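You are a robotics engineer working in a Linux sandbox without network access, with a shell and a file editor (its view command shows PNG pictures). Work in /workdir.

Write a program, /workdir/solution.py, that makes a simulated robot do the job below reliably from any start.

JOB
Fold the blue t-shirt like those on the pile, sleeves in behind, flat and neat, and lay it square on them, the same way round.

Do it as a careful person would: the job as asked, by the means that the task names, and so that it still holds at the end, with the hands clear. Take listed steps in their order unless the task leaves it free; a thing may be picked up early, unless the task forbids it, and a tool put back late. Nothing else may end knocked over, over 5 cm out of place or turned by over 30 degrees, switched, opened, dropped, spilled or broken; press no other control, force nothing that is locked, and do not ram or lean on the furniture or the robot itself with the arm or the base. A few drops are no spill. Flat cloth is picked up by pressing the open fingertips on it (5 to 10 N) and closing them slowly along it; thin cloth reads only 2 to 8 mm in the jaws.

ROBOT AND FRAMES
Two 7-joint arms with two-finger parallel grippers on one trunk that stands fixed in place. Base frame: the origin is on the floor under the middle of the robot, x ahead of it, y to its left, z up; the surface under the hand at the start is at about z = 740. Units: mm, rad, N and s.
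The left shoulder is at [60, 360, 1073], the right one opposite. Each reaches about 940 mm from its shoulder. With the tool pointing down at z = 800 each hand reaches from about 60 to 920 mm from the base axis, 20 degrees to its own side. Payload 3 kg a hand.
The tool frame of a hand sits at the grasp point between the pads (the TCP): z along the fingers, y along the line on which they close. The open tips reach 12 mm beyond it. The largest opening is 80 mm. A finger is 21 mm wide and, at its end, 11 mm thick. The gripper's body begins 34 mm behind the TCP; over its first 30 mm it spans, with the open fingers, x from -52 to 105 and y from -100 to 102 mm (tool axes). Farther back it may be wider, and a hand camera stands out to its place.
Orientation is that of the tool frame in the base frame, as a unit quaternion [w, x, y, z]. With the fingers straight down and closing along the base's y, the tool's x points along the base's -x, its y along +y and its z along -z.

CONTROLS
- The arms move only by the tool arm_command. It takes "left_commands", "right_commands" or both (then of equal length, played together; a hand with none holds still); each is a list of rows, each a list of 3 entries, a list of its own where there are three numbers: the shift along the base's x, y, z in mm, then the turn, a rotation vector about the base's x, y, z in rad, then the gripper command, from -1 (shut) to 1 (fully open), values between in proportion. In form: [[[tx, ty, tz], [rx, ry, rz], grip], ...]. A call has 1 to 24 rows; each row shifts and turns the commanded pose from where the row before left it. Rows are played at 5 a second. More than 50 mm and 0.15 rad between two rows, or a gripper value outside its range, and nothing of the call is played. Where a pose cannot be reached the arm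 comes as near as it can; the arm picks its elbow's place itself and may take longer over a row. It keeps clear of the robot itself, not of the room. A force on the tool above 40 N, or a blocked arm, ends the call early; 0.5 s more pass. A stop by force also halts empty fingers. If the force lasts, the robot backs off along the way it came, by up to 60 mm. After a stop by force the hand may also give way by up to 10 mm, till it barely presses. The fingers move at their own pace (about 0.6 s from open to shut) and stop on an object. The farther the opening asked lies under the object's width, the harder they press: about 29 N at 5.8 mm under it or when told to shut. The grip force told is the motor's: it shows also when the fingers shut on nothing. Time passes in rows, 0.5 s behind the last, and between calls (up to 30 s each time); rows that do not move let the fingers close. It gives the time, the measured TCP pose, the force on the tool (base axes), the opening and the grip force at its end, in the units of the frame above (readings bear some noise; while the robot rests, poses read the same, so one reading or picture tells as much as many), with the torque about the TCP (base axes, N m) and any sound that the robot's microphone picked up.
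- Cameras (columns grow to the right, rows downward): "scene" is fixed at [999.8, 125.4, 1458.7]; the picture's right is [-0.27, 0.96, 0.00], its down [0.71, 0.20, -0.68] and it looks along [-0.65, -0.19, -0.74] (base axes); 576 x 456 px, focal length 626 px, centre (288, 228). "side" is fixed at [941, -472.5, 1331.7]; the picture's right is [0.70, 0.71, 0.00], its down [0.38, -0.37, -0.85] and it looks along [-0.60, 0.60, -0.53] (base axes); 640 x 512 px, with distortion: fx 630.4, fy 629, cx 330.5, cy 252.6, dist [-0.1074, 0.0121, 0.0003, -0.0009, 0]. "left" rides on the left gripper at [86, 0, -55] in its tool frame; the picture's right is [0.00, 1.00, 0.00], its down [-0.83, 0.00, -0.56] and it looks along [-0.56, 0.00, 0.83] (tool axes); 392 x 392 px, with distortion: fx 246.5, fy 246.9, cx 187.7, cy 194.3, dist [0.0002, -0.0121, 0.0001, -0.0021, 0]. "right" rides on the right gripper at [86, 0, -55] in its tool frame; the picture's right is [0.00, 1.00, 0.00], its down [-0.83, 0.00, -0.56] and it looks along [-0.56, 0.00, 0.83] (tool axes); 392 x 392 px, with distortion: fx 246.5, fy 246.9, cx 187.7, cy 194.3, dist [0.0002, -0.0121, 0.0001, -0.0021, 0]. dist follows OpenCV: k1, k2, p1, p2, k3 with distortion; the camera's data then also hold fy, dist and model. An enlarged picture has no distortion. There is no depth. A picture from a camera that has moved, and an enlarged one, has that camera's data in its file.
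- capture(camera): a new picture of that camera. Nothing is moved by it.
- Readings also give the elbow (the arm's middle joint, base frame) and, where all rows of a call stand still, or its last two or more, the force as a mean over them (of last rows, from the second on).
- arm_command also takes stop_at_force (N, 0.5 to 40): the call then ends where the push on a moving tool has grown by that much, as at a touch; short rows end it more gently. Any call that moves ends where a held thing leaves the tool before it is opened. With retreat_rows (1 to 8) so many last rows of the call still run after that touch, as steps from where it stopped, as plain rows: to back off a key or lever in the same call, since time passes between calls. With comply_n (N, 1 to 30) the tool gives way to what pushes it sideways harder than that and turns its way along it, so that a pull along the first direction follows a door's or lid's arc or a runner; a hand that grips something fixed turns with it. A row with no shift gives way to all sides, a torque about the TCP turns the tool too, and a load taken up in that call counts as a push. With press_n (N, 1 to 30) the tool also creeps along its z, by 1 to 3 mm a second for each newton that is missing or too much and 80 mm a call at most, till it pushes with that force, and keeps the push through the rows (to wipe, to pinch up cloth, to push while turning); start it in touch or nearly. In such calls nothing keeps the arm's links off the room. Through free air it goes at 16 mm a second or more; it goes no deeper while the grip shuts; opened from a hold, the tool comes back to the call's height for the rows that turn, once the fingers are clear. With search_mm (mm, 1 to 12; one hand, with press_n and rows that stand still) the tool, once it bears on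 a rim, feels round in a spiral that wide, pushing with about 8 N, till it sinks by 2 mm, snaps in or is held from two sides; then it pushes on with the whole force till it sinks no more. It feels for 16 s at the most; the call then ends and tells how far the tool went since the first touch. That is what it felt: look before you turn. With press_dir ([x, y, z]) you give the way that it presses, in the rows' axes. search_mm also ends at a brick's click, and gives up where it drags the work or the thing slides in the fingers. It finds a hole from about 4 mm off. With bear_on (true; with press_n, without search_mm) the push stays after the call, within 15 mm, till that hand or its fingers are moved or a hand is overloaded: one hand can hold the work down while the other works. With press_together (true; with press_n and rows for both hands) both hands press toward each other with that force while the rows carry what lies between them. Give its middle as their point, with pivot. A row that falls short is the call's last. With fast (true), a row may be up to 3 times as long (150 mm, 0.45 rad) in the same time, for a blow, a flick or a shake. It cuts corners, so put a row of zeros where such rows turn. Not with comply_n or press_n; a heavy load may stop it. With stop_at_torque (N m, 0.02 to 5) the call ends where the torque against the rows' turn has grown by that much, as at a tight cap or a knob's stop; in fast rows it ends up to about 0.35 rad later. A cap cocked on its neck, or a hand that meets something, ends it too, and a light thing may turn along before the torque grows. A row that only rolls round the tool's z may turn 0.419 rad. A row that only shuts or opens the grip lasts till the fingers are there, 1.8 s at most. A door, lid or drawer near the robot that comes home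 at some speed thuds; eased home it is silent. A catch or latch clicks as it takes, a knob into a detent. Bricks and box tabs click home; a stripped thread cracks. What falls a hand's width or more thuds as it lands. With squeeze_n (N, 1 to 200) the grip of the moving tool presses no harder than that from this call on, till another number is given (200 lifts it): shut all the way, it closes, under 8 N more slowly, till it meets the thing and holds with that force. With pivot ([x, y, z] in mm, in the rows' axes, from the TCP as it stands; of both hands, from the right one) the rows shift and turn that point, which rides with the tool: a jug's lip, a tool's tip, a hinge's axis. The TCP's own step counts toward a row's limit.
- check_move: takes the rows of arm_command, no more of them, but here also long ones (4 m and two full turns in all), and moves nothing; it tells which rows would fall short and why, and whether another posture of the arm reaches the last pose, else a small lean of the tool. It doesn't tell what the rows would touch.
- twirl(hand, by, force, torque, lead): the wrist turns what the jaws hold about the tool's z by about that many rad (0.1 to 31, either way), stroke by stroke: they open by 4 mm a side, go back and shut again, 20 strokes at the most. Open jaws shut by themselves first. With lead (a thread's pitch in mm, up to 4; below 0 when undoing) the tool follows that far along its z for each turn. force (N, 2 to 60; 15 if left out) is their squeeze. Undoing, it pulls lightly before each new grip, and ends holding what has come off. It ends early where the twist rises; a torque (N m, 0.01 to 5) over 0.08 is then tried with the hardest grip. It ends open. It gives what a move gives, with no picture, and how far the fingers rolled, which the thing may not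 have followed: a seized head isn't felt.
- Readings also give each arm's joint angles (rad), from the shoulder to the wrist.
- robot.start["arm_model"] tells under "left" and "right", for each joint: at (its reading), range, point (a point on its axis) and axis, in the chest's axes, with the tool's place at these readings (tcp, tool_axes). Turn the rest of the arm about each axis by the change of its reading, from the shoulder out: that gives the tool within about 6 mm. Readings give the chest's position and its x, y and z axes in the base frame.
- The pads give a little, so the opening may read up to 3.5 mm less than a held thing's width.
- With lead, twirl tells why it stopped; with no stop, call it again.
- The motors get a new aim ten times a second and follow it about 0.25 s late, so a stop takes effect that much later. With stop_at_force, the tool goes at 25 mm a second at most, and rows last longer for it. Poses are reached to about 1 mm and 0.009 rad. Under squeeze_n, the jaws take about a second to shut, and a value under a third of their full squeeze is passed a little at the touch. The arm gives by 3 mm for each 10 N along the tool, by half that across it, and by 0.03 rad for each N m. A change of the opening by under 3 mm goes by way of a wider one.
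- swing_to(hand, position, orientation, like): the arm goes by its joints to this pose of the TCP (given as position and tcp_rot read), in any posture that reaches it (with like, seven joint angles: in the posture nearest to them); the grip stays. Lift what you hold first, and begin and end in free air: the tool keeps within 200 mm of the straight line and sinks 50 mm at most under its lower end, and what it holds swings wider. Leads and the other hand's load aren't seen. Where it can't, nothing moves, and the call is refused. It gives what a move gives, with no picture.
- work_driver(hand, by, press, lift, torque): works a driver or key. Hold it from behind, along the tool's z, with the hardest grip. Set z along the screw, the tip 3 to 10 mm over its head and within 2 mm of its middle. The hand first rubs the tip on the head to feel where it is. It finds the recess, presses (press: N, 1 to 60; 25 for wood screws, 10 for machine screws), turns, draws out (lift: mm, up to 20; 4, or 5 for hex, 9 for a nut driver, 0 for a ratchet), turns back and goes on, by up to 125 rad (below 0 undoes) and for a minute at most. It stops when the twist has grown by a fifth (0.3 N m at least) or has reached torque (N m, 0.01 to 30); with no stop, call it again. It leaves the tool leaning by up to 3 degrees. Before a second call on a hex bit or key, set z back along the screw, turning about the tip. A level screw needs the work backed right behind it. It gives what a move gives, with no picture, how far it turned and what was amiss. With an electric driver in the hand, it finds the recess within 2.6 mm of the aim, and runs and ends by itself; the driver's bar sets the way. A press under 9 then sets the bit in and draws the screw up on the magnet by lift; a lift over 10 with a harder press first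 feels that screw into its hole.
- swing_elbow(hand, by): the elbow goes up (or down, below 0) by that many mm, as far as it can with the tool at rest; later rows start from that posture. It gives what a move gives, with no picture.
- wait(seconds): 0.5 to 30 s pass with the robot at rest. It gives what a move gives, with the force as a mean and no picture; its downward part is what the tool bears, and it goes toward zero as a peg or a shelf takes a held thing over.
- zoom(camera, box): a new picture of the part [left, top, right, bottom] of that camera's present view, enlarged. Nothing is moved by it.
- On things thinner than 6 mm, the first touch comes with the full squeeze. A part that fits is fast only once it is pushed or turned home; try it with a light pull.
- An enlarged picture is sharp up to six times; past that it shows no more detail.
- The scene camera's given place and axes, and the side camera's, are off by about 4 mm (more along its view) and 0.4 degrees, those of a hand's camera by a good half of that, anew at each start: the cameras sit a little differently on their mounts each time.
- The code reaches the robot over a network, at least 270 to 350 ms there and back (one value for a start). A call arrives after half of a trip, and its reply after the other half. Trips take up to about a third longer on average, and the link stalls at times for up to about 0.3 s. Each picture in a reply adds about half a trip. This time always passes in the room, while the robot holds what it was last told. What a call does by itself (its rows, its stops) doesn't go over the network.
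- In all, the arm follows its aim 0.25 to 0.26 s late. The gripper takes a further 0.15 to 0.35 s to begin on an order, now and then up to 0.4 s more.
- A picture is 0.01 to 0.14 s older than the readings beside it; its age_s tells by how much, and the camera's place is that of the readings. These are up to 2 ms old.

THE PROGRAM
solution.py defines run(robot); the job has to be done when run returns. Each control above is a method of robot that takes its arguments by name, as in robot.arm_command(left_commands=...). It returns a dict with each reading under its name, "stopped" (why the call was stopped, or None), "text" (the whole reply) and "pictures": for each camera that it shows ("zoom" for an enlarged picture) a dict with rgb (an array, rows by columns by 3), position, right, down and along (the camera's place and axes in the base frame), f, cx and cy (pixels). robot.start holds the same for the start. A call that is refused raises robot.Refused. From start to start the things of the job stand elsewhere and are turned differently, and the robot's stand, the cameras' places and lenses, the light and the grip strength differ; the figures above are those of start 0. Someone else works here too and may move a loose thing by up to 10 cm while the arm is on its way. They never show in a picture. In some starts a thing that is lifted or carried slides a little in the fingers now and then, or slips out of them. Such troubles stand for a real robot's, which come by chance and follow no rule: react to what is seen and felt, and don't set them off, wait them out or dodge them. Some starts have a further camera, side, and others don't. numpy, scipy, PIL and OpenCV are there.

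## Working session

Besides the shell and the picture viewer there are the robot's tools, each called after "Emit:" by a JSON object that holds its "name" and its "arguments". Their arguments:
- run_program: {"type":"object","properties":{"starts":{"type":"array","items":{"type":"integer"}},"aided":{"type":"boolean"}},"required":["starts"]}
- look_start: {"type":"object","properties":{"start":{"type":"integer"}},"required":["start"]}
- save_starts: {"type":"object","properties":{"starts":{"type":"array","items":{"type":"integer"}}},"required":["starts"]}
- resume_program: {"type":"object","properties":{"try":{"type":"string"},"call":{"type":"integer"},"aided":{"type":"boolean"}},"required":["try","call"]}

Start 0 reads:
t: 0.0
left_position: [493.0, 165.4, 1094.2]
left_tcp_rot: [0.0, 0.0, 1.0, 0.0]
left_ft_force: [-0.9, 0.1, 0.1]
left_torque: [0.0, 0.0, 0.03]
left_gripper_width: 80.0
left_gripper_force: 0.0
left_joint angles: [0.291, -0.237, 0.122, 2.271, 0.031, 1.107, 0.396]
left_elbow: [64.5, 347.7, 1396.6]
right_position: [513.9, -234.6, 1027.4]
right_tcp_rot: [0.0, 0.0, 1.0, 0.0]
right_ft_force: [0.4, -0.5, -0.2]
right_torque: [-0.01, -0.01, 0.01]
right_gripper_width: 79.8
right_gripper_force: 0.1
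right_joint angles: [0.173, -0.176, 0.094, 2.389, 0.021, 0.929, 0.253]
right_elbow: [84.0, -349.0, 1398.5]
chest position: [0.2, 0.1, 1072.9]
chest axes: [[1.0, 0.0, 0.0], [0.0, 1.0, 0.0], [0.0, 0.0, 1.0]]
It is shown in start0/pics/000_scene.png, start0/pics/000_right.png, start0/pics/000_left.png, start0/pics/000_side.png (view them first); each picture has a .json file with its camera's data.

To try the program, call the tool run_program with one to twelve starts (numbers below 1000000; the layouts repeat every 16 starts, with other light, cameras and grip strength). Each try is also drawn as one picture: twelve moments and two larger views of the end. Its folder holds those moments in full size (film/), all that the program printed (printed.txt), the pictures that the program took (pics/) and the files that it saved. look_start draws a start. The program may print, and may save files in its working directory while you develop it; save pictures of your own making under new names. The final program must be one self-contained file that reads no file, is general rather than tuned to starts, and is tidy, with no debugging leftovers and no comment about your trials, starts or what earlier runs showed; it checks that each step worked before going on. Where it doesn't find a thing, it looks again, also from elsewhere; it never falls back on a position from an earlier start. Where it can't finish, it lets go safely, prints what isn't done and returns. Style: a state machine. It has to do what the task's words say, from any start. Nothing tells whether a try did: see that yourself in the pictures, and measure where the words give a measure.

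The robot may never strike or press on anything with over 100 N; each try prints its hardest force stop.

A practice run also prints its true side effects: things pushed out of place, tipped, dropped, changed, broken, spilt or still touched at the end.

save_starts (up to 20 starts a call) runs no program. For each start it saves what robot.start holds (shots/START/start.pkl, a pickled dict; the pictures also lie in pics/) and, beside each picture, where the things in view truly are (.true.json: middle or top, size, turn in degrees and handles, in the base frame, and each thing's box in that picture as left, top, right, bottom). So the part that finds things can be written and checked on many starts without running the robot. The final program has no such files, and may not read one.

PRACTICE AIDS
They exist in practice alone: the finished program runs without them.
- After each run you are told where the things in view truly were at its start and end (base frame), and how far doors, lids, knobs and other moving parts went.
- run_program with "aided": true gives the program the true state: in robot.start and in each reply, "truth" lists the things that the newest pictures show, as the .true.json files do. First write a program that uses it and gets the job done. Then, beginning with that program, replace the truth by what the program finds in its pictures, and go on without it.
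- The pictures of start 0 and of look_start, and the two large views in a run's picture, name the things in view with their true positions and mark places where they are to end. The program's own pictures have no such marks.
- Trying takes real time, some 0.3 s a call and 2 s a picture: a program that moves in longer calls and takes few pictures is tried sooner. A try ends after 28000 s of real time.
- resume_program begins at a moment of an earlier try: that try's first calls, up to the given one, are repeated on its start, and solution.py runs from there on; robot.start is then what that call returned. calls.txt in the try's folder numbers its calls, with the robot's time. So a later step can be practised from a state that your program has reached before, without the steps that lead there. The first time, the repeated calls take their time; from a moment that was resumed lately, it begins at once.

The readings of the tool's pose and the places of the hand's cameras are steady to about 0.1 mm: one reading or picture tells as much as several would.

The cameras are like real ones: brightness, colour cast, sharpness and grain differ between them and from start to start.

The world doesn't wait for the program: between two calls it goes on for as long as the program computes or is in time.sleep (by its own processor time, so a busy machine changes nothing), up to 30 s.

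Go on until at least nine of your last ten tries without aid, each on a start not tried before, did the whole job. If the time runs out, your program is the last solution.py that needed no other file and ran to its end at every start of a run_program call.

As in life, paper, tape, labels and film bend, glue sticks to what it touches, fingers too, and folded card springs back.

```bash
cd /workdir; ls -laR . | head -50; cat start0/pics/*.json; nproc; free -g; python3 -c "import numpy, scipy, cv2, PIL; print(numpy.__version__, scipy.__version__, cv2.__version__, PIL.__version__)"
```

```text
.:
total 16
drwxr-xr-x  4 agent agent 4096 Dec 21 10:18 .
drwxr-xr-x 22 root  root  4096 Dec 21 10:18 ..
drwxr-xr-x  2 agent agent 4096 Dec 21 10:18 pics
drwxr-xr-x  3 agent agent 4096 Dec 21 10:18 start0

./pics:
total 8
drwxr-xr-x 2 agent agent 4096 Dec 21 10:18 .
drwxr-xr-x 4 agent agent 4096 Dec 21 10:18 ..

./start0:
total 12
drwxr-xr-x 3 agent agent 4096 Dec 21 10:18 .
drwxr-xr-x 4 agent agent 4096 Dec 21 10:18 ..
drwxr-xr-x 2 agent agent 4096 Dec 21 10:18 pics

./start0/pics:
total 1052
drwxr-xr-x 2 agent agent   4096 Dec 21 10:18 .
drwxr-xr-x 3 agent agent   4096 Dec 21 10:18 ..
-rw-r--r-- 1 agent agent    270 Jan  1  1970 000_left.json
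-rw-r--r-- 1 agent agent 157231 Jan  1  1970 000_left.png
-rw-r--r-- 1 agent agent    275 Jan  1  1970 000_right.json
-rw-r--r-- 1 agent agent 165682 Jan  1  1970 000_right.png
-rw-r--r-- 1 agent agent    196 Jan  1  1970 000_scene.json
-rw-r--r-- 1 agent agent 323371 Jan  1  1970 000_scene.png
-rw-r--r-- 1 agent agent    275 Jan  1  1970 000_side.json
-rw-r--r-- 1 agent agent 399294 Jan  1  1970 000_side.png
{"position": [408.1, 165.7, 1148.8], "right": [-0.0007, 1.0, -0.0004], "down": [0.8274, 0.0008, 0.5617], "along": [0.5617, 0.0, -0.8274], "f": 246.5, "cx": 187.7, "cy": 194.3, "fy": 246.9, "dist": [0.0002, -0.0121, 0.0001, -0.0021, 0], "model": "radial", "age_s": 0.033}{"position": [428.0, -235.8, 1081.3], "right": [-0.0002, 1.0, -0.0004], "down": [0.8273, 0.0004, 0.5617], "along": [0.5617, -0.0002, -0.8273], "f": 246.5, "cx": 187.7, "cy": 194.3, "fy": 246.9, "dist": [0.0002, -0.0121, 0.0001, -0.0021, 0], "model": "radial", "age_s": 0.044}{"position": [999.8, 125.4, 1458.7], "right": [-0.2749, 0.9615, 0.0], "down": [0.7092, 0.2027, -0.6752], "along": [-0.6492, -0.1856, -0.7376], "f": 626.4, "cx": 288.0, "cy": 228.0, "age_s": 0.046}{"position": [941.0, -472.5, 1331.7], "right": [0.7027, 0.7115, 0.0], "down": [0.3752, -0.3706, -0.8496], "along": [-0.6045, 0.5971, -0.5274], "f": 630.4, "cx": 330.5, "cy": 252.6, "fy": 629.0, "dist": [-0.1074, 0.0121, 0.0003, -0.0009, 0], "model": "radial", "age_s": 0.016}2
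               total        used        free      shared  buff/cache   available
Mem:               3           0           3           0           0           3
Swap:              0           0           0
2.3.5 1.16.1 4.12.0 12.3.0
```

View /workdir/start0/pics/000_scene.png

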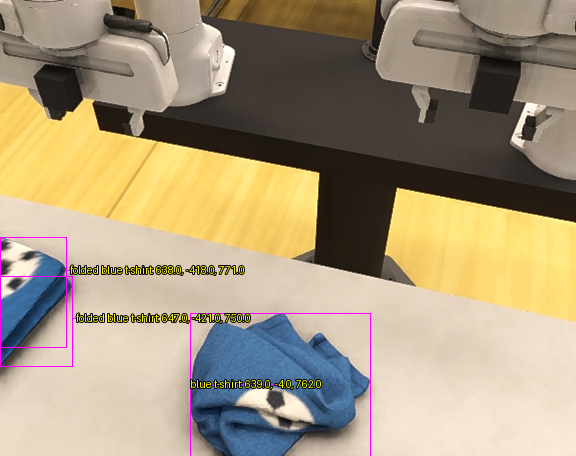

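View /workdir/start0/pics/000_side.png

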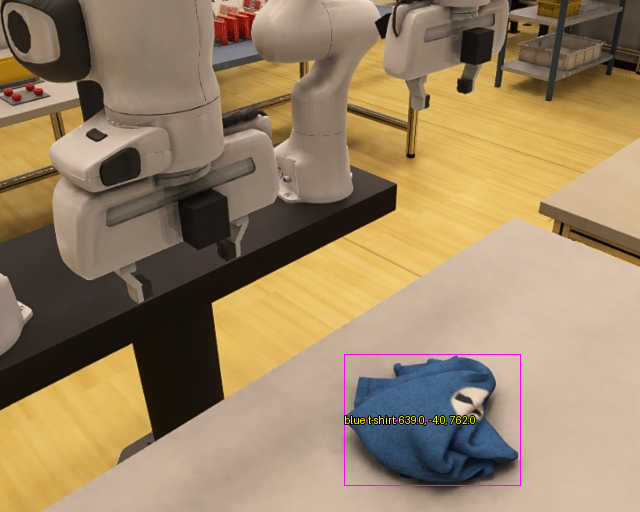

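View /workdir/start0/pics/000_left.png

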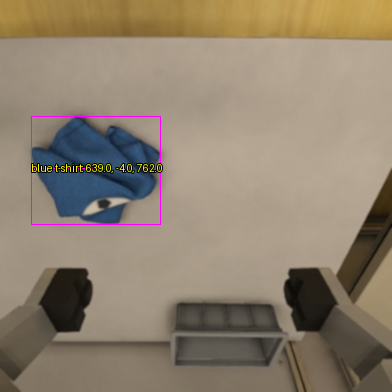

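View /workdir/start0/pics/000_right.png

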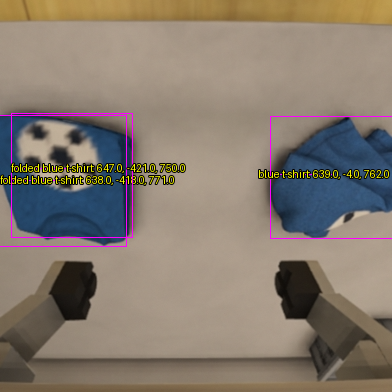

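Emit:
{"name": "save_starts", "arguments": {"starts": [0,1,2,3,4,5,6,7,8,9,10,11,12,13,14,15]}}

```text
shots/0: start.pkl, pics/000_scene.true.json, pics/000_right.true.json, pics/000_left.true.json, pics/000_side.true.json
shots/1: start.pkl, pics/000_scene.true.json, pics/000_right.true.json, pics/000_left.true.json, pics/000_side.true.json
shots/2: start.pkl, pics/000_scene.true.json, pics/000_right.true.json, pics/000_left.true.json, pics/000_side.true.json
shots/3: start.pkl, pics/000_scene.true.json, pics/000_right.true.json, pics/000_left.true.json, pics/000_side.true.json
shots/4: start.pkl, pics/000_scene.true.json, pics/000_right.true.json, pics/000_left.true.json, pics/000_side.true.json
shots/5: start.pkl, pics/000_scene.true.json, pics/000_right.true.json, pics/000_left.true.json, pics/000_side.true.json
shots/6: start.pkl, pics/000_scene.true.json, pics/000_right.true.json, pics/000_left.true.json, pics/000_side.true.json
shots/7: start.pkl, pics/000_scene.true.json, pics/000_right.true.json, pics/000_left.true.json, pics/000_side.true.json
shots/8: start.pkl, pics/000_scene.true.json, pics/000_right.true.json, pics/000_left.true.json, pics/000_side.true.json
shots/9: start.pkl, pics/000_scene.true.json, pics/000_right.true.json, pics/000_left.true.json, pics/000_side.true.json
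shots/10: start.pkl, pics/000_scene.true.json, pics/000_right.true.json, pics/000_left.true.json, pics/000_side.true.json
shots/11: start.pkl, pics/000_scene.true.json, pics/000_right.true.json, pics/000_left.true.json, pics/000_side.true.json
shots/12: start.pkl, pics/000_scene.true.json, pics/000_right.true.json, pics/000_left.true.json, pics/000_side.true.json
shots/13: start.pkl, pics/000_scene.true.json, pics/000_right.true.json, pics/000_left.true.json, pics/000_side.true.json
shots/14: start.pkl, pics/000_scene.true.json, pics/000_right.true.json, pics/000_left.true.json, pics/000_side.true.json
shots/15: start.pkl, pics/000_scene.true.json, pics/000_right.true.json, pics/000_left.true.json, pics/000_side.true.json
```

Emit:
{"name": "look_start", "arguments": {"start": 1}}

```text
t: 0.0
left_position: [611.2, 142.4, 1073.7]
left_tcp_rot: [0.0, -0.001, 1.0, 0.0]
left_ft_force: [0.6, -0.3, 0.3]
left_torque: [-0.02, -0.01, 0.0]
left_gripper_width: 79.7
left_gripper_force: 0.1
left_joint angles: [0.309, 0.133, 0.07, 1.894, -0.01, 1.115, 0.384]
left_elbow: [175.3, 314.1, 1374.9]
right_position: [495.6, -315.3, 1085.3]
right_tcp_rot: [0.0, 0.0, 1.0, 0.0]
right_ft_force: [0.0, 0.8, 0.8]
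right_torque: [-0.02, 0.0, 0.01]
right_gripper_width: 80.3
right_gripper_force: 0.0
right_joint angles: [0.012, -0.344, 0.084, 2.398, 0.031, 1.086, 0.075]
right_elbow: [29.2, -353.2, 1397.6]
chest position: [-0.1, -0.0, 1073.1]
chest axes: [[1.0, 0.0004, 0.0], [-0.0004, 1.0, 0.0], [0.0, 0.0, 1.0]]
pictures: runs/002_start1/pics/000_scene.png, runs/002_start1/pics/000_right.png, runs/002_start1/pics/000_left.png, runs/002_start1/pics/000_side.png
```

```bash
cd /workdir; ls shots/0 shots/0/pics; for i in 0 1 2; do cat shots/$i/pics/000_right.true.json; echo; done; python3 -c "
import pickle
d=pickle.load(open('shots/0/start.pkl','rb'))
for k,v in d.items():
    if k!='pictures': print(k, v)
print({k:{kk:(vv.shape if hasattr(vv,'shape') else vv) for kk,vv in v.items()} for k,v in d['pictures'].items()})
"
python3 -c "
import pickle, numpy as np, cv2
for cam in ['scene','right','left','side']:
    ims=[]
    for i in range(16):
        d=pickle.load(open(f'shots/{i}/start.pkl','rb'))
        if cam in d['pictures']:
            im=d['pictures'][cam]['rgb'][:,:,::-1].copy()
        else: im=np.zeros((392,392,3),np.uint8)
        im=cv2.resize(im,(480,400 if cam in ('scene','side') else 480))
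        cv2.putText(im,str(i),(10,30),0,1,(0,0,255),2)
        ims.append(im)
    cv2.imwrite(f'pics/all_{cam}.jpg',np.vstack([np.hstack(ims[r*4:r*4+4]) for r in range(4)]))
"; which gcc g++ cc clang; pip list 2>/dev/null
```

```text
shots/0:
pics
start.pkl

shots/0/pics:
000_left.json
000_left.png
000_left.true.json
000_right.json
000_right.png
000_right.true.json
000_scene.json
000_scene.png
000_scene.true.json
000_side.json
000_side.png
000_side.true.json
{"time_s": 0.0, "things": [{"name": "blue t-shirt", "centre": [639.0, -4.0, 762.0], "corners": [[527.0, -14.0, 755.0], [636.0, -99.0, 756.0], [747.0, 19.0, 750.0], [592.0, 116.0, 745.0]], "top_z": 805.0, "box": [270, 116, 398, 238]}, {"name": "folded blue t-shirt", "centre": [638.0, -418.0, 771.0], "size": [189.0, 229.0, 21.0], "yaw": -99.0, "tilt": 0, "foot_top_z": [761.0, 782.0], "box": [-11, 115, 126, 246]}, {"name": "folded blue t-shirt", "centre": [647.0, -421.0, 750.0], "size": [189.0, 229.0, 21.0], "yaw": -101.0, "tilt": 0, "foot_top_z": [738.0, 762.0], "box": [11, 113, 132, 237]}]}
{"time_s": 0.0, "things": [{"name": "blue t-shirt", "centre": [641.0, -51.0, 762.0], "corners": [[541.0, -101.0, 755.0], [673.0, -141.0, 756.0], [733.0, 11.0, 750.0], [552.0, 43.0, 745.0]], "top_z": 805.0, "box": [278, 122, 398, 228]}, {"name": "folded blue t-shirt", "centre": [528.0, -537.0, 771.0], "size": [189.0, 229.0, 21.0], "yaw": -82.0, "tilt": 0, "foot_top_z": [761.0, 782.0], "box": [-25, 31, 115, 186]}, {"name": "folded blue t-shirt", "centre": [539.0, -526.0, 750.0], "size": [189.0, 229.0, 21.0], "yaw": -84.0, "tilt": 0, "foot_top_z": [738.0, 762.0], "box": [65, 37, 121, 178]}]}
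{"time_s": 0.0, "things": [{"name": "blue t-shirt", "centre": [655.0, 26.0, 762.0], "corners": [[562.0, -36.0, 755.0], [698.0, -59.0, 756.0], [739.0, 99.0, 750.0], [556.0, 108.0, 745.0]], "top_z": 805.0, "box": [307, 27, 398, 174]}, {"name": "folded blue t-shirt", "centre": [634.0, -333.0, 771.0], "size": [189.0, 229.0, 21.0], "yaw": -112.0, "tilt": 0, "foot_top_z": [761.0, 782.0], "box": [55, -17, 213, 176]}, {"name": "folded blue t-shirt", "centre": [643.0, -329.0, 750.0], "size": [189.0, 229.0, 21.0], "yaw": -115.0, "tilt": 0, "foot_top_z": [738.0, 762.0], "box": [173, 51, 216, 165]}]}
stopped None
text t: 0.0
left_position: [493.0, 165.4, 1094.2]
left_tcp_rot: [0.0, 0.0, 1.0, 0.0]
left_ft_force: [-0.9, 0.1, 0.1]
left_torque: [0.0, 0.0, 0.03]
left_gripper_width: 80.0
left_gripper_force: 0.0
left_joint angles: [0.291, -0.237, 0.122, 2.271, 0.031, 1.107, 0.396]
left_elbow: [64.5, 347.7, 1396.6]
right_position: [513.9, -234.6, 1027.4]
right_tcp_rot: [0.0, 0.0, 1.0, 0.0]
right_ft_force: [0.4, -0.5, -0.2]
right_torque: [-0.01, -0.01, 0.01]
right_gripper_width: 79.8
right_gripper_force: 0.1
right_joint angles: [0.173, -0.176, 0.094, 2.389, 0.021, 0.929, 0.253]
right_elbow: [84.0, -349.0, 1398.5]
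chest position: [0.2, 0.1, 1072.9]
chest axes: [[1.0, 0.0, 0.0], [0.0, 1.0, 0.0], [0.0, 0.0, 1.0]]
t 0.0
left_position [493.0, 165.4, 1094.2]
left_tcp_rot [0.0, 0.0, 1.0, 0.0]
left_ft_force [-0.9, 0.1, 0.1]
left_torque [0.0, 0.0, 0.03]
left_gripper_width 80.0
left_gripper_force 0.0
left_joint angles [0.291, -0.237, 0.122, 2.271, 0.031, 1.107, 0.396]
left_elbow [64.5, 347.7, 1396.6]
right_position [513.9, -234.6, 1027.4]
right_tcp_rot [0.0, 0.0, 1.0, 0.0]
right_ft_force [0.4, -0.5, -0.2]
right_torque [-0.01, -0.01, 0.01]
right_gripper_width 79.8
right_gripper_force 0.1
right_joint angles [0.173, -0.176, 0.094, 2.389, 0.021, 0.929, 0.253]
right_elbow [84.0, -349.0, 1398.5]
chest position [0.2, 0.1, 1072.9]
chest axes [[1.0, 0.0, 0.0], [0.0, 1.0, 0.0], [0.0, 0.0, 1.0]]
arm_model {'left': {'at': [0.29182, -0.23771, 0.12287, 2.27137, 0.03229, 1.10654, 0.39671], 'range': [[-2.86234, 2.86234], [-1.72788, 1.72788], [-2.86234, 2.86234], [0.10472, 3.03687], [-2.86234, 2.86234], [-0.57596, 3.12414], [-3.64774, 2.07694]], 'point': [[60.0, 360.0, 0.0], [60.0, 360.0, 0.0], [-11.3, 381.4, 307.1], [62.0, 348.8, 326.4], [411.7, 199.4, 228.2], [411.7, 199.4, 228.2], [492.9, 165.4, 121.2]], 'axis': [[0.0, 0.0, -1.0], [0.2877, 0.9577, 0.0], [0.2256, -0.0678, -0.9719], [0.3996, 0.9162, 0.0289], [-0.8247, 0.3456, 0.4477], [0.3865, 0.9223, 0.0], [-0.0001, 0.0, 1.0]], 'slides': [False, False, False, False, False, False, False], 'tcp': [492.9, 165.4, 21.2], 'tool_axes': [[-1.0, 0.0001, -0.0001], [0.0001, 1.0, 0.0], [0.0001, 0.0, -1.0]]}, 'right': {'at': [0.17261, -0.17575, 0.09477, 2.38883, 0.02077, 0.92782, 0.2536], 'range': [[-2.86234, 2.86234], [-1.72788, 1.72788], [-2.86234, 2.86234], [0.10472, 3.03687], [-2.86234, 2.86234], [-0.57596, 3.12414], [-3.64774, 2.07694]], 'point': [[60.0, -360.0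, 0.0], [60.0, -360.0, 0.0], [5.5, -369.5, 311.1], [83.9, -347.9, 325.5], [428.8, -256.7, 161.3], [428.8, -256.7, 161.3], [514.0, -234.7, 54.3]], 'axis': [[0.0, 0.0, 1.0], [-0.1718, 0.9851, 0.0], [-0.1723, -0.0301, 0.9846], [-0.2628, 0.9647, -0.0165], [0.7748, 0.2008, -0.5995], [-0.2509, 0.968, 0.0], [0.0001, 0.0, -1.0]], 'slides': [False, False, False, False, False, False, False], 'tcp': [514.0, -234.7, -45.7], 'tool_axes': [[-1.0, 0.0001, -0.0001], [0.0001, 1.0, 0.0], [0.0001, 0.0, -1.0]]}}
{'scene': {'position': (3,), 'right': (3,), 'down': (3,), 'along': (3,), 'f': 626.4, 'cx': 288.0, 'cy': 228.0, 'age_s': 0.046, 'rgb': (456, 576, 3)}, 'right': {'position': (3,), 'right': (3,), 'down': (3,), 'along': (3,), 'f': 246.5, 'cx': 187.7, 'cy': 194.3, 'fy': 246.9, 'dist': (5,), 'model': 'radial', 'age_s': 0.044, 'rgb': (392, 392, 3)}, 'left': {'position': (3,), 'right': (3,), 'down': (3,), 'along': (3,), 'f': 246.5, 'cx': 187.7, 'cy': 194.3, 'fy': 246.9, 'dist': (5,), 'model': 'radial', 'age_s': 0.033, 'rgb': (392, 392, 3)}, 'side': {'position': (3,), 'right': (3,), 'down': (3,), 'along': (3,), 'f': 630.4, 'cx': 330.5, 'cy': 252.6, 'fy': 629.0, 'dist': (5,), 'model': 'radial', 'age_s': 0.016, 'rgb': (512, 640, 3)}}which: no gcc in (/usr/local/sbin:/usr/local/bin:/usr/sbin:/usr/bin:/sbin:/bin)
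which: no g++ in (/usr/local/sbin:/usr/local/bin:/usr/sbin:/usr/bin:/sbin:/bin)
which: no cc in (/usr/local/sbin:/usr/local/bin:/usr/sbin:/usr/bin:/sbin:/bin)
which: no clang in (/usr/local/sbin:/usr/local/bin:/usr/sbin:/usr/bin:/sbin:/bin)
```

View /workdir/pics/all_scene.jpg

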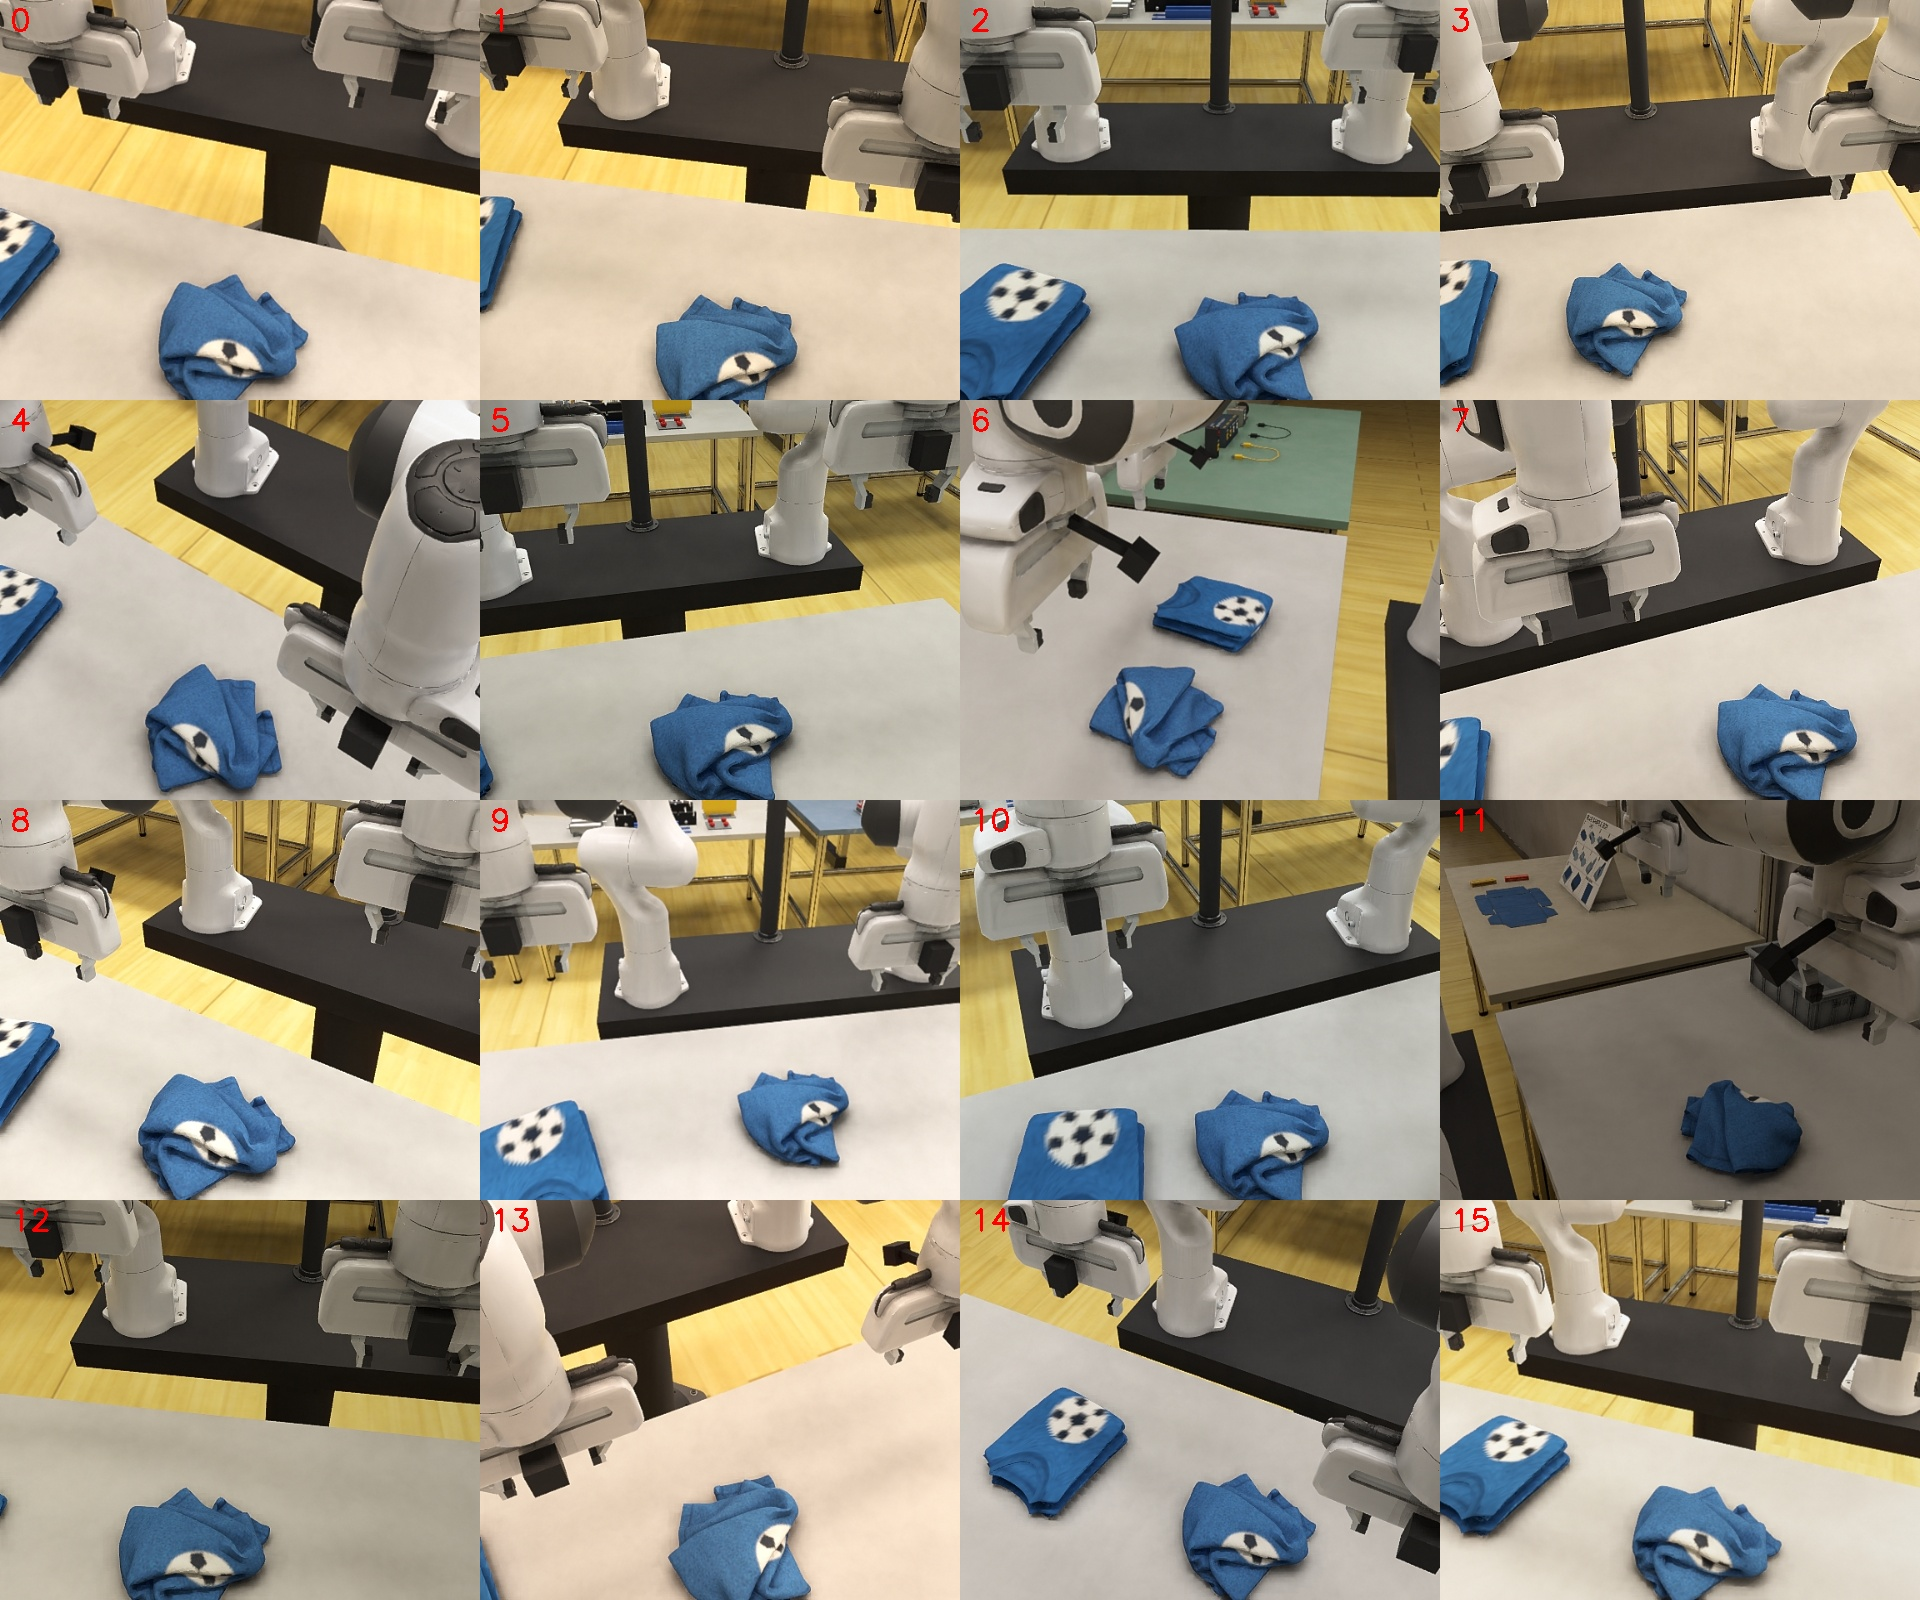

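View /workdir/pics/all_right.jpg

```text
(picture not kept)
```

View /workdir/pics/all_left.jpg

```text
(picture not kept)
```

```bash
cd /workdir; python3 -c "
import json,glob,numpy as np,pickle
for i in range(16):
    th={}
    for f in sorted(glob.glob(f'shots/{i}/pics/*.true.json')):
        for t in json.load(open(f))['things']:
            th[(t['name'],t['centre'][2])]=t
    d=pickle.load(open(f'shots/{i}/start.pkl','rb'))
    s=''
    for k,t in sorted(th.items()):
        if 'corners' in t:
            c=np.array(t['corners']);v=c[2]-c[0]
            s+=f' heap {t[\"centre\"]} ang {np.degrees(np.arctan2(v[1],v[0])):.0f}'
        else: s+=f' | {t[\"name\"][:6]} {t[\"centre\"]} {t.get(\"yaw\")}'
    print(i,s, list(d['pictures']), d['pictures']['scene']['position'], d['pictures']['left']['f'], d['pictures']['left']['rgb'].shape)
"
mkdir -p dev; cat > dev/ortho0.py <<'E'
import pickle,numpy as np,cv2
def project(p,P):
    d=P-p['position']; z=d@p['along']; x=d@p['right']/z; y=d@p['down']/z
    if 'dist' in p:
        k1,k2,p1,p2,k3=p['dist']; r2=x*x+y*y; g=1+k1*r2+k2*r2*r2+k3*r2**3
        bad=r2>1.6
        x,y=x*g+2*p1*x*y+p2*(r2+2*x*x), y*g+p1*(r2+2*y*y)+2*p2*x*y
        z=np.where(bad,-1,z)
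    u=p['cx']+p['f']*x; v=p['cy']+p.get('fy',p['f'])*y
    return np.where(z>0,u,-9),np.where(z>0,v,-9)
X,Y=np.meshgrid(np.arange(1400,200,-3.),np.arange(900,-1100,-3.),indexing='ij')
P=np.stack([X,Y,X*0+740],-1)
rows=[]
for i in [0,6,11]:
    d=pickle.load(open(f'shots/{i}/start.pkl','rb')); r=[]
    for c in ['scene','left','right']:
        u,v=project(d['pictures'][c],P)
        im=cv2.remap(d['pictures'][c]['rgb'][:,:,::-1].copy(),u.astype('f'),v.astype('f'),cv2.INTER_LINEAR)
        for x in range(200,1400,200): cv2.line(im,(0,(1400-x)//3),(999,(1400-x)//3),(0,0,255)); cv2.putText(im,str(x),(0,(1400-x)//3),0,.4,(0,255,0))
        for y in range(-1000,900,200): cv2.line(im,((900-y)//3,0),((900-y)//3,999),(0,0,255));cv2.putText(im,str(y),((900-y)//3,10),0,.4,(0,255,0))
        r.append(im)
    rows.append(np.hstack(r))
cv2.imwrite('pics/ortho0.jpg',np.vstack(rows))
E
python3 dev/ortho0.py
```

```text
0  heap [639.0, -4.0, 762.0] ang 9 | folded [647.0, -421.0, 750.0] -101.0 | folded [638.0, -418.0, 771.0] -99.0 ['scene', 'right', 'left', 'side'] [ 999.8  125.4 1458.7] 246.5 (392, 392, 3)
1  heap [641.0, -51.0, 762.0] ang 30 | folded [539.0, -526.0, 750.0] -84.0 | folded [528.0, -537.0, 771.0] -82.0 ['scene', 'right', 'left', 'side'] [1001.1    2.2 1464.3] 246.5 (392, 392, 3)
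2  heap [655.0, 26.0, 762.0] ang 37 | folded [643.0, -329.0, 750.0] -115.0 | folded [634.0, -333.0, 771.0] -112.0 ['scene', 'right', 'left', 'side'] [1147.2  -34.3 1318.8] 246.5 (392, 392, 3)
3  heap [477.0, -76.0, 762.0] ang 2 | folded [452.0, -409.0, 750.0] -97.0 | folded [442.0, -407.0, 771.0] -95.0 ['scene', 'right', 'left', 'side'] [ 968.4  -17.8 1479.6] 246.5 (392, 392, 3)
4  heap [582.0, -12.0, 762.0] ang -4 | folded [661.0, -450.0, 750.0] -82.0 | folded [650.0, -462.0, 771.0] -79.0 ['scene', 'right', 'left', 'side'] [ 863.1  252.6 1518.2] 246.5 (392, 392, 3)
5  heap [613.0, 49.0, 762.0] ang 21 | folded [565.0, -380.0, 750.0] -69.0 | folded [557.0, -387.0, 771.0] -66.0 ['scene', 'right', 'left', 'side'] [1099.   -67.3 1301.7] 246.5 (392, 392, 3)
6  heap [545.0, -1.0, 762.0] ang 27 | folded [540.0, -311.0, 750.0] -103.0 | folded [531.0, -309.0, 771.0] -100.0 ['scene', 'right', 'left', 'side'] [ 296.8  596.4 1362.1] 246.5 (392, 392, 3)
7  heap [519.0, 36.0, 762.0] ang -7 | folded [430.0, -485.0, 750.0] -102.0 | folded [420.0, -481.0, 771.0] -99.0 | grey r [940.0, 320.0, 787.0] -2.0 ['scene', 'right', 'left', 'side'] [ 948.9 -274.7 1394. ] 246.5 (392, 392, 3)
8  heap [600.0, -12.0, 762.0] ang 13 | folded [700.0, -383.0, 750.0] -74.0 | folded [691.0, -393.0, 771.0] -71.0 ['scene', 'right', 'left', 'side'] [ 999.7  288.2 1346. ] 246.5 (392, 392, 3)
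9  heap [489.0, -112.0, 762.0] ang 22 | folded [545.0, -545.0, 750.0] -76.0 | folded [536.0, -556.0, 771.0] -73.0 ['scene', 'right', 'left', 'side'] [ 987.1 -327.4 1396.1] 246.5 (392, 392, 3)
10  heap [495.0, -181.0, 762.0] ang 2 | folded [465.0, -451.0, 750.0] -110.0 | folded [456.0, -452.0, 771.0] -107.0 | grey r [940.0, 170.0, 787.0] -2.0 ['scene', 'right', 'left', 'side'] [ 930.9 -450.1 1420.8] 246.5 (392, 392, 3)
11  heap [535.0, -75.0, 762.0] ang 7 | folded [410.0, -430.0, 750.0] -100.0 | folded [400.0, -426.0, 771.0] -98.0 ['scene', 'right', 'left', 'side'] [ 139.6 -645.9 1341.6] 246.5 (392, 392, 3)
12  heap [602.0, -151.0, 762.0] ang 15 | folded [652.0, -531.0, 750.0] -90.0 | folded [642.0, -536.0, 771.0] -88.0 ['scene', 'right', 'left', 'side'] [ 978.4  -19.4 1422.5] 246.5 (392, 392, 3)
13  heap [696.0, -36.0, 762.0] ang 31 | folded [620.0, -461.0, 750.0] -86.0 | folded [608.0, -470.0, 771.0] -83.0 ['scene', 'right', 'left', 'side'] [ 950.  -194.5 1501.4] 246.5 (392, 392, 3)
14  heap [510.0, -41.0, 762.0] ang 20 | folded [515.0, -411.0, 750.0] -101.0 | folded [505.0, -407.0, 771.0] -99.0 | grey r [940.0, 220.0, 787.0] -2.0 ['scene', 'right', 'left', 'side'] [ 915.3   89.3 1524.9] 246.5 (392, 392, 3)
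15  heap [563.0, 96.0, 762.0] ang 4 | folded [548.0, -280.0, 750.0] -103.0 | folded [538.0, -277.0, 771.0] -101.0 ['scene', 'right', 'left', 'side'] [1073.9  253.2 1357.2] 246.5 (392, 392, 3)
```

View /workdir/pics/ortho0.jpg

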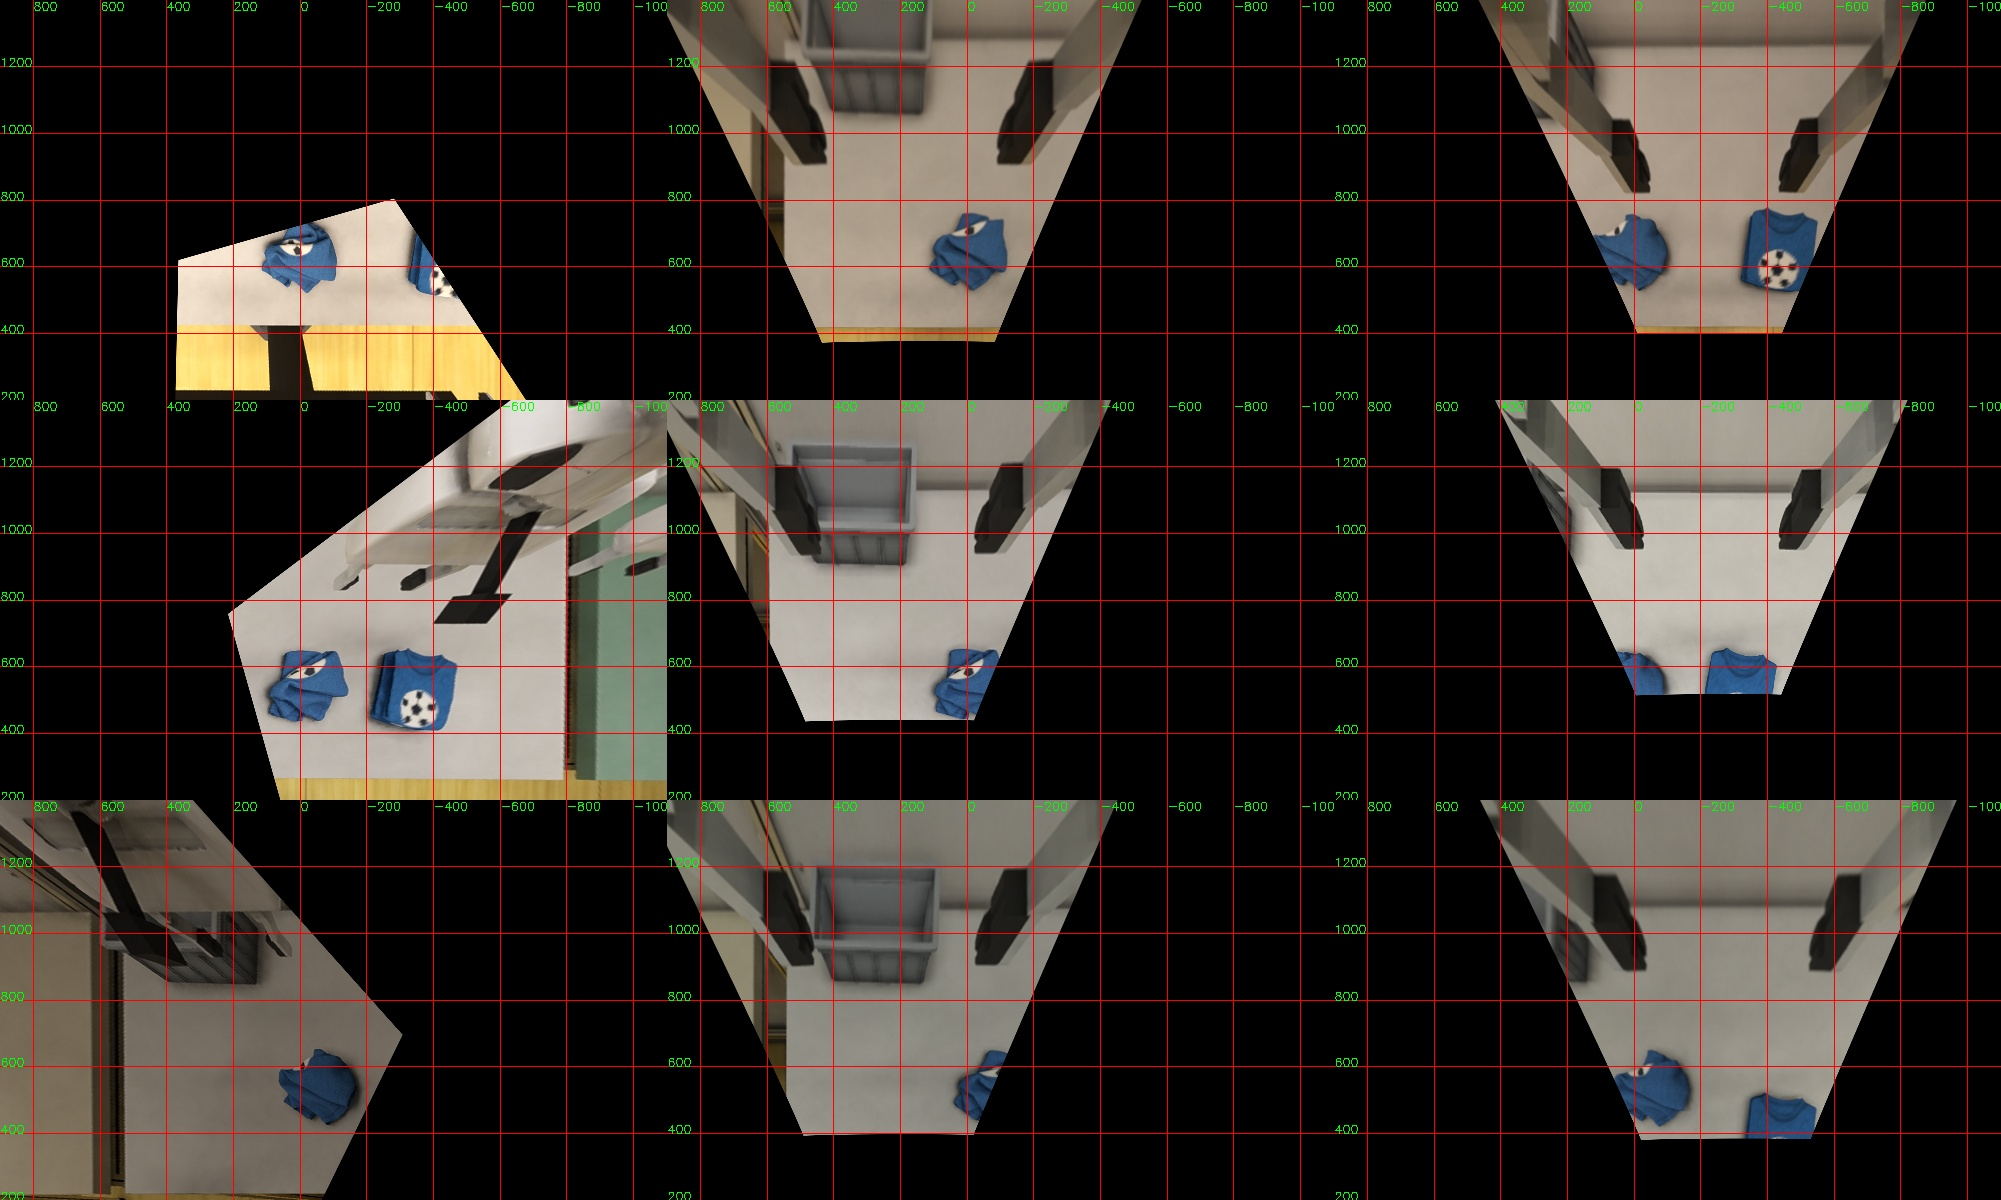

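```bash
cd /workdir; cat > dev/base.py <<'E'
import time, pickle
import numpy as np, cv2
from scipy.spatial.transform import Rotation as Rot
DOWN = Rot.from_quat([0, 1, 0, 0])
def quat(q): return Rot.from_quat([q[1], q[2], q[3], q[0]])
def tool(yaw=0., pitch=0., roll=0.):
    return Rot.from_euler('z', yaw, degrees=True) * Rot.from_euler('y', pitch, degrees=True) * Rot.from_euler('x', roll, degrees=True) * DOWN
class Arms:
    def __init__(s, robot):
        s.r = robot; s.last = robot.start; s.n = 0
        s.g = {h: (1.0 if robot.start[h + '_gripper_width'] > 30 else -1.0) for h in ('left', 'right')}
    def pos(s, h): return np.array(s.last[h + '_position'], float)
    def rot(s, h): return quat(s.last[h + '_tcp_rot'])
    def send(s, rows, **kw):
        t = time.time()
        s.last = s.r.arm_command(**{h + '_commands': v for h, v in rows.items()}, **kw)
        L = s.last
        print(f"[{L['t']:.1f} real {time.time()-t:.1f}] stop={L['stopped']}", *[f"{h}: {L[h+'_position']} w={L[h+'_gripper_width']} F={L[h+'_ft_force']}" for h in rows], list(L.get('pictures', {})), flush=True)
        return s.last
    def path(s, step=45., turn=.14, **kw):
        """each hand: list of (pos, rot, grip) waypoints, equal length"""
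        hands = {h: kw.pop(h) for h in ('left', 'right') if h in kw}
        cur = {h: (s.pos(h), s.rot(h), s.g[h]) for h in hands}
        rows = {h: [] for h in hands}
        for i in range(len(next(iter(hands.values())))):
            tg = {}
            n = 1
            for h, w in hands.items():
                p, R, g = (list(w[i]) + [None, None])[:3]
                p = cur[h][0] if p is None else np.array(p, float); R = cur[h][1] if R is None else R; g = cur[h][2] if g is None else g
                tg[h] = (p, R, g)
                n = max(n, int(np.ceil(np.linalg.norm(p - cur[h][0]) / step)), int(np.ceil((R * cur[h][1].inv()).magnitude() / turn)))
            for h in hands:
                p, R, g = tg[h]
                rows[h] += [[((p - cur[h][0]) / n).tolist(), ((R * cur[h][1].inv()).as_rotvec() / n).tolist(), float(g)]] * n
                cur[h] = tg[h]; s.g[h] = g
        N = len(next(iter(rows.values())))
        for a in range(0, N, 24):
            s.send({h: v[a:a + 24] for h, v in rows.items()}, **kw)
            if s.last['stopped']: break
        return s.last
    def save(s, name, pic):
        pickle.dump(pic, open(name + '.pkl', 'wb')); cv2.imwrite(name + '.png', pic['rgb'][:, :, ::-1])
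    def zoom(s, cam, box, name):
        t = time.time(); r = s.r.zoom(camera=cam, box=[int(b) for b in box]); s.save(name, r['pictures']['zoom']); print('zoom', name, time.time() - t, r['pictures']['zoom']['rgb'].shape, r['pictures']['zoom']['f']); return r['pictures']['zoom']
    def snap(s, cam, name):
        t = time.time(); r = s.r.capture(camera=cam); s.save(name, r['pictures'][cam]); print('cap', name, time.time() - t, r.get('t')); return r['pictures'][cam]
def view(target, dist, yaw, pitch):
    R = tool(yaw, pitch)
    along = R.apply([-0.5617, 0, 0.8274])
    return np.array(target) - dist * along - R.apply([86, 0, -55]), R
E
cat > dev/e1.py <<'E'
def run(robot):
    A = Arms(robot)
    print(robot.start.get('truth'))
    pile = [638, -418, 770]; heap = [639, -4, 760]
    A.path(left=[view(heap, 330, 0, 30)], right=[view(pile, 330, 0, 30)])
    print(A.last['text']); print(A.last.keys()); print(A.last.get('truth'))
    A.zoom('left', [70, 60, 310, 300], 'heap_top'); A.zoom('right', [70, 60, 310, 300], 'pile_top')
    A.path(left=[view(heap, 300, -60, -15)], right=[view(pile, 300, -50, -20)])
    A.zoom('left', [70, 60, 310, 300], 'heap_a'); A.zoom('right', [70, 60, 310, 300], 'pile_a')
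    A.path(left=[view(heap, 300, 0, -15)], right=[view(pile, 300, 0, -20)])
    A.zoom('left', [70, 60, 310, 300], 'heap_b'); A.zoom('right', [70, 60, 310, 300], 'pile_b')
    A.path(left=[([500, 400, 1100], tool())], right=[view(heap, 300, 70, -10)])
    A.zoom('right', [70, 60, 310, 300], 'heap_c')
    A.path(right=[view(pile, 300, 90, -10)])
    A.zoom('right', [70, 60, 310, 300], 'pile_c')
    A.snap('right', 'cap')
    print(A.last['text'])
E
cat dev/base.py dev/e1.py > solution.py
```

```text
(no output)
```

Emit:
{"name": "run_program", "arguments": {"starts": [0], "aided": true}}

```text
start 0: the program ran to its end; ended at 20 s after 14 calls; force stops 0; side effects: none; picture: runs/003_start0/film.png
truly, at the start (base frame, mm): blue t-shirt middle [639.0, -4.0, 762.0]; folded blue t-shirt middle [638.0, -418.0, 771.0], turned -99.0 degrees; folded blue t-shirt middle [647.0, -421.0, 750.0], turned -101.0 degrees
truly, at the end (base frame, mm): blue t-shirt middle [639.0, -4.0, 762.0]; folded blue t-shirt middle [638.0, -418.0, 771.0], turned -99.0 degrees; folded blue t-shirt middle [647.0, -421.0, 750.0], turned -101.0 degrees
tcp_rot', 'right_ft_force', 'right_torque', 'right_gripper_width', 'right_gripper_force', 'right_joint angles', 'right_elbow', "left joints allow a turn about the tool's z of", "right joints allow a turn about the tool's z of", 'chest position', 'chest axes', 'truth', 'pictures'])
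[{'name': 'blue t-shirt', 'centre': [639.0, -4.0, 762.0], 'corners': [[527.0, -14.0, 755.0], [636.0, -99.0, 756.0], [747.0, 19.0, 750.0], [592.0, 116.0, 745.0]], 'top_z': 805.0}, {'name': 'folded blue t-shirt', 'centre': [638.0, -418.0, 771.0], 'size': [189.0, 229.0, 21.0], 'yaw': -99.0, 'tilt': 0, 'foot_top_z': [761.0, 782.0]}, {'name': 'folded blue t-shirt', 'centre': [647.0, -421.0, 750.0], 'size': [189.0, 229.0, 21.0], 'yaw': -101.0, 'tilt': 0, 'foot_top_z': [738.0, 762.0]}]
zoom heap_top 1.2738776206970215 (392, 392, 3) 401.0
zoom pile_top 1.196964979171753 (392, 392, 3) 401.0
[7.7 real 3.2] stop=None left: [576.5, 107.5, 925.6] w=80.0 F=[0.3, -0.1, -0.2] right: [546.8, -308.6, 921.6] w=79.8 F=[0.0, 0.7, 0.9] []
zoom heap_a 1.6233580112457275 (392, 392, 3) 401.0
zoom pile_a 1.2059273719787598 (392, 392, 3) 401.0
[11.8 real 2.4] stop=None left: [509.2, -3.3, 924.7] w=80.0 F=[-0.4, -0.1, -0.2] right: [493.4, -417.7, 923.8] w=79.8 F=[0.3, -0.1, 0.5] []
zoom heap_b 1.1908624172210693 (392, 392, 3) 401.0
zoom pile_b 1.0750935077667236 (392, 392, 3) 401.0
[15.6 real 1.6] stop=None left: [500.0, 398.3, 1098.8] w=80.0 F=[0.0, -0.4, 1.0] right: [600.5, -111.1, 936.2] w=79.8 F=[-0.2, -0.7, 1.0] []
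zoom heap_c 1.371790885925293 (392, 392, 3) 401.0
[18.8 real 1.7] stop=None right: [636.9, -535.1, 944.7] w=79.8 F=[0.0, 0.3, 0.7] []
zoom pile_c 1.2215347290039062 (392, 392, 3) 401.0
cap cap 0.9641165733337402 None
t: 18.8
left_position: [500.2, 398.4, 1098.5]
left_tcp_rot: [-0.003, 0.0, 1.0, 0.001]
left_ft_force: [-0.2, 0.6, -0.8]
left_torque: [-0.03, -0.01, 0.01]
left_gripper_width: 80.0
left_gripper_force: 0.1
left_joint angles: [0.209, -0.351, -0.271, 2.356, -0.105, 1.133, 0.0]
left_elbow: [31.7, 389.4, 1396.5]
right_position: [636.9, -535.1, 944.7]
right_tcp_rot: [0.064, -0.703, 0.706, 0.063]
right_ft_force: [0.0, 0.3, 0.7]
right_torque: [-0.01, -0.03, -0.03]
right_gripper_width: 79.8
right_gripper_force: 0.0
right_joint angles: [0.183, 0.398, -0.562, 1.929, 0.456, 0.988, -2.194]
right_elbow: [249.4, -368.3, 1338.7]
right joints allow a turn about the tool's z of: [4.538, -1.571]
chest position: [0.1, 0.3, 1072.9]
chest axes: [[1.0, 0.0, 0.0], [0.0, 1.0, -0.0002], [0.0, 0.0002, 1.0]]
```

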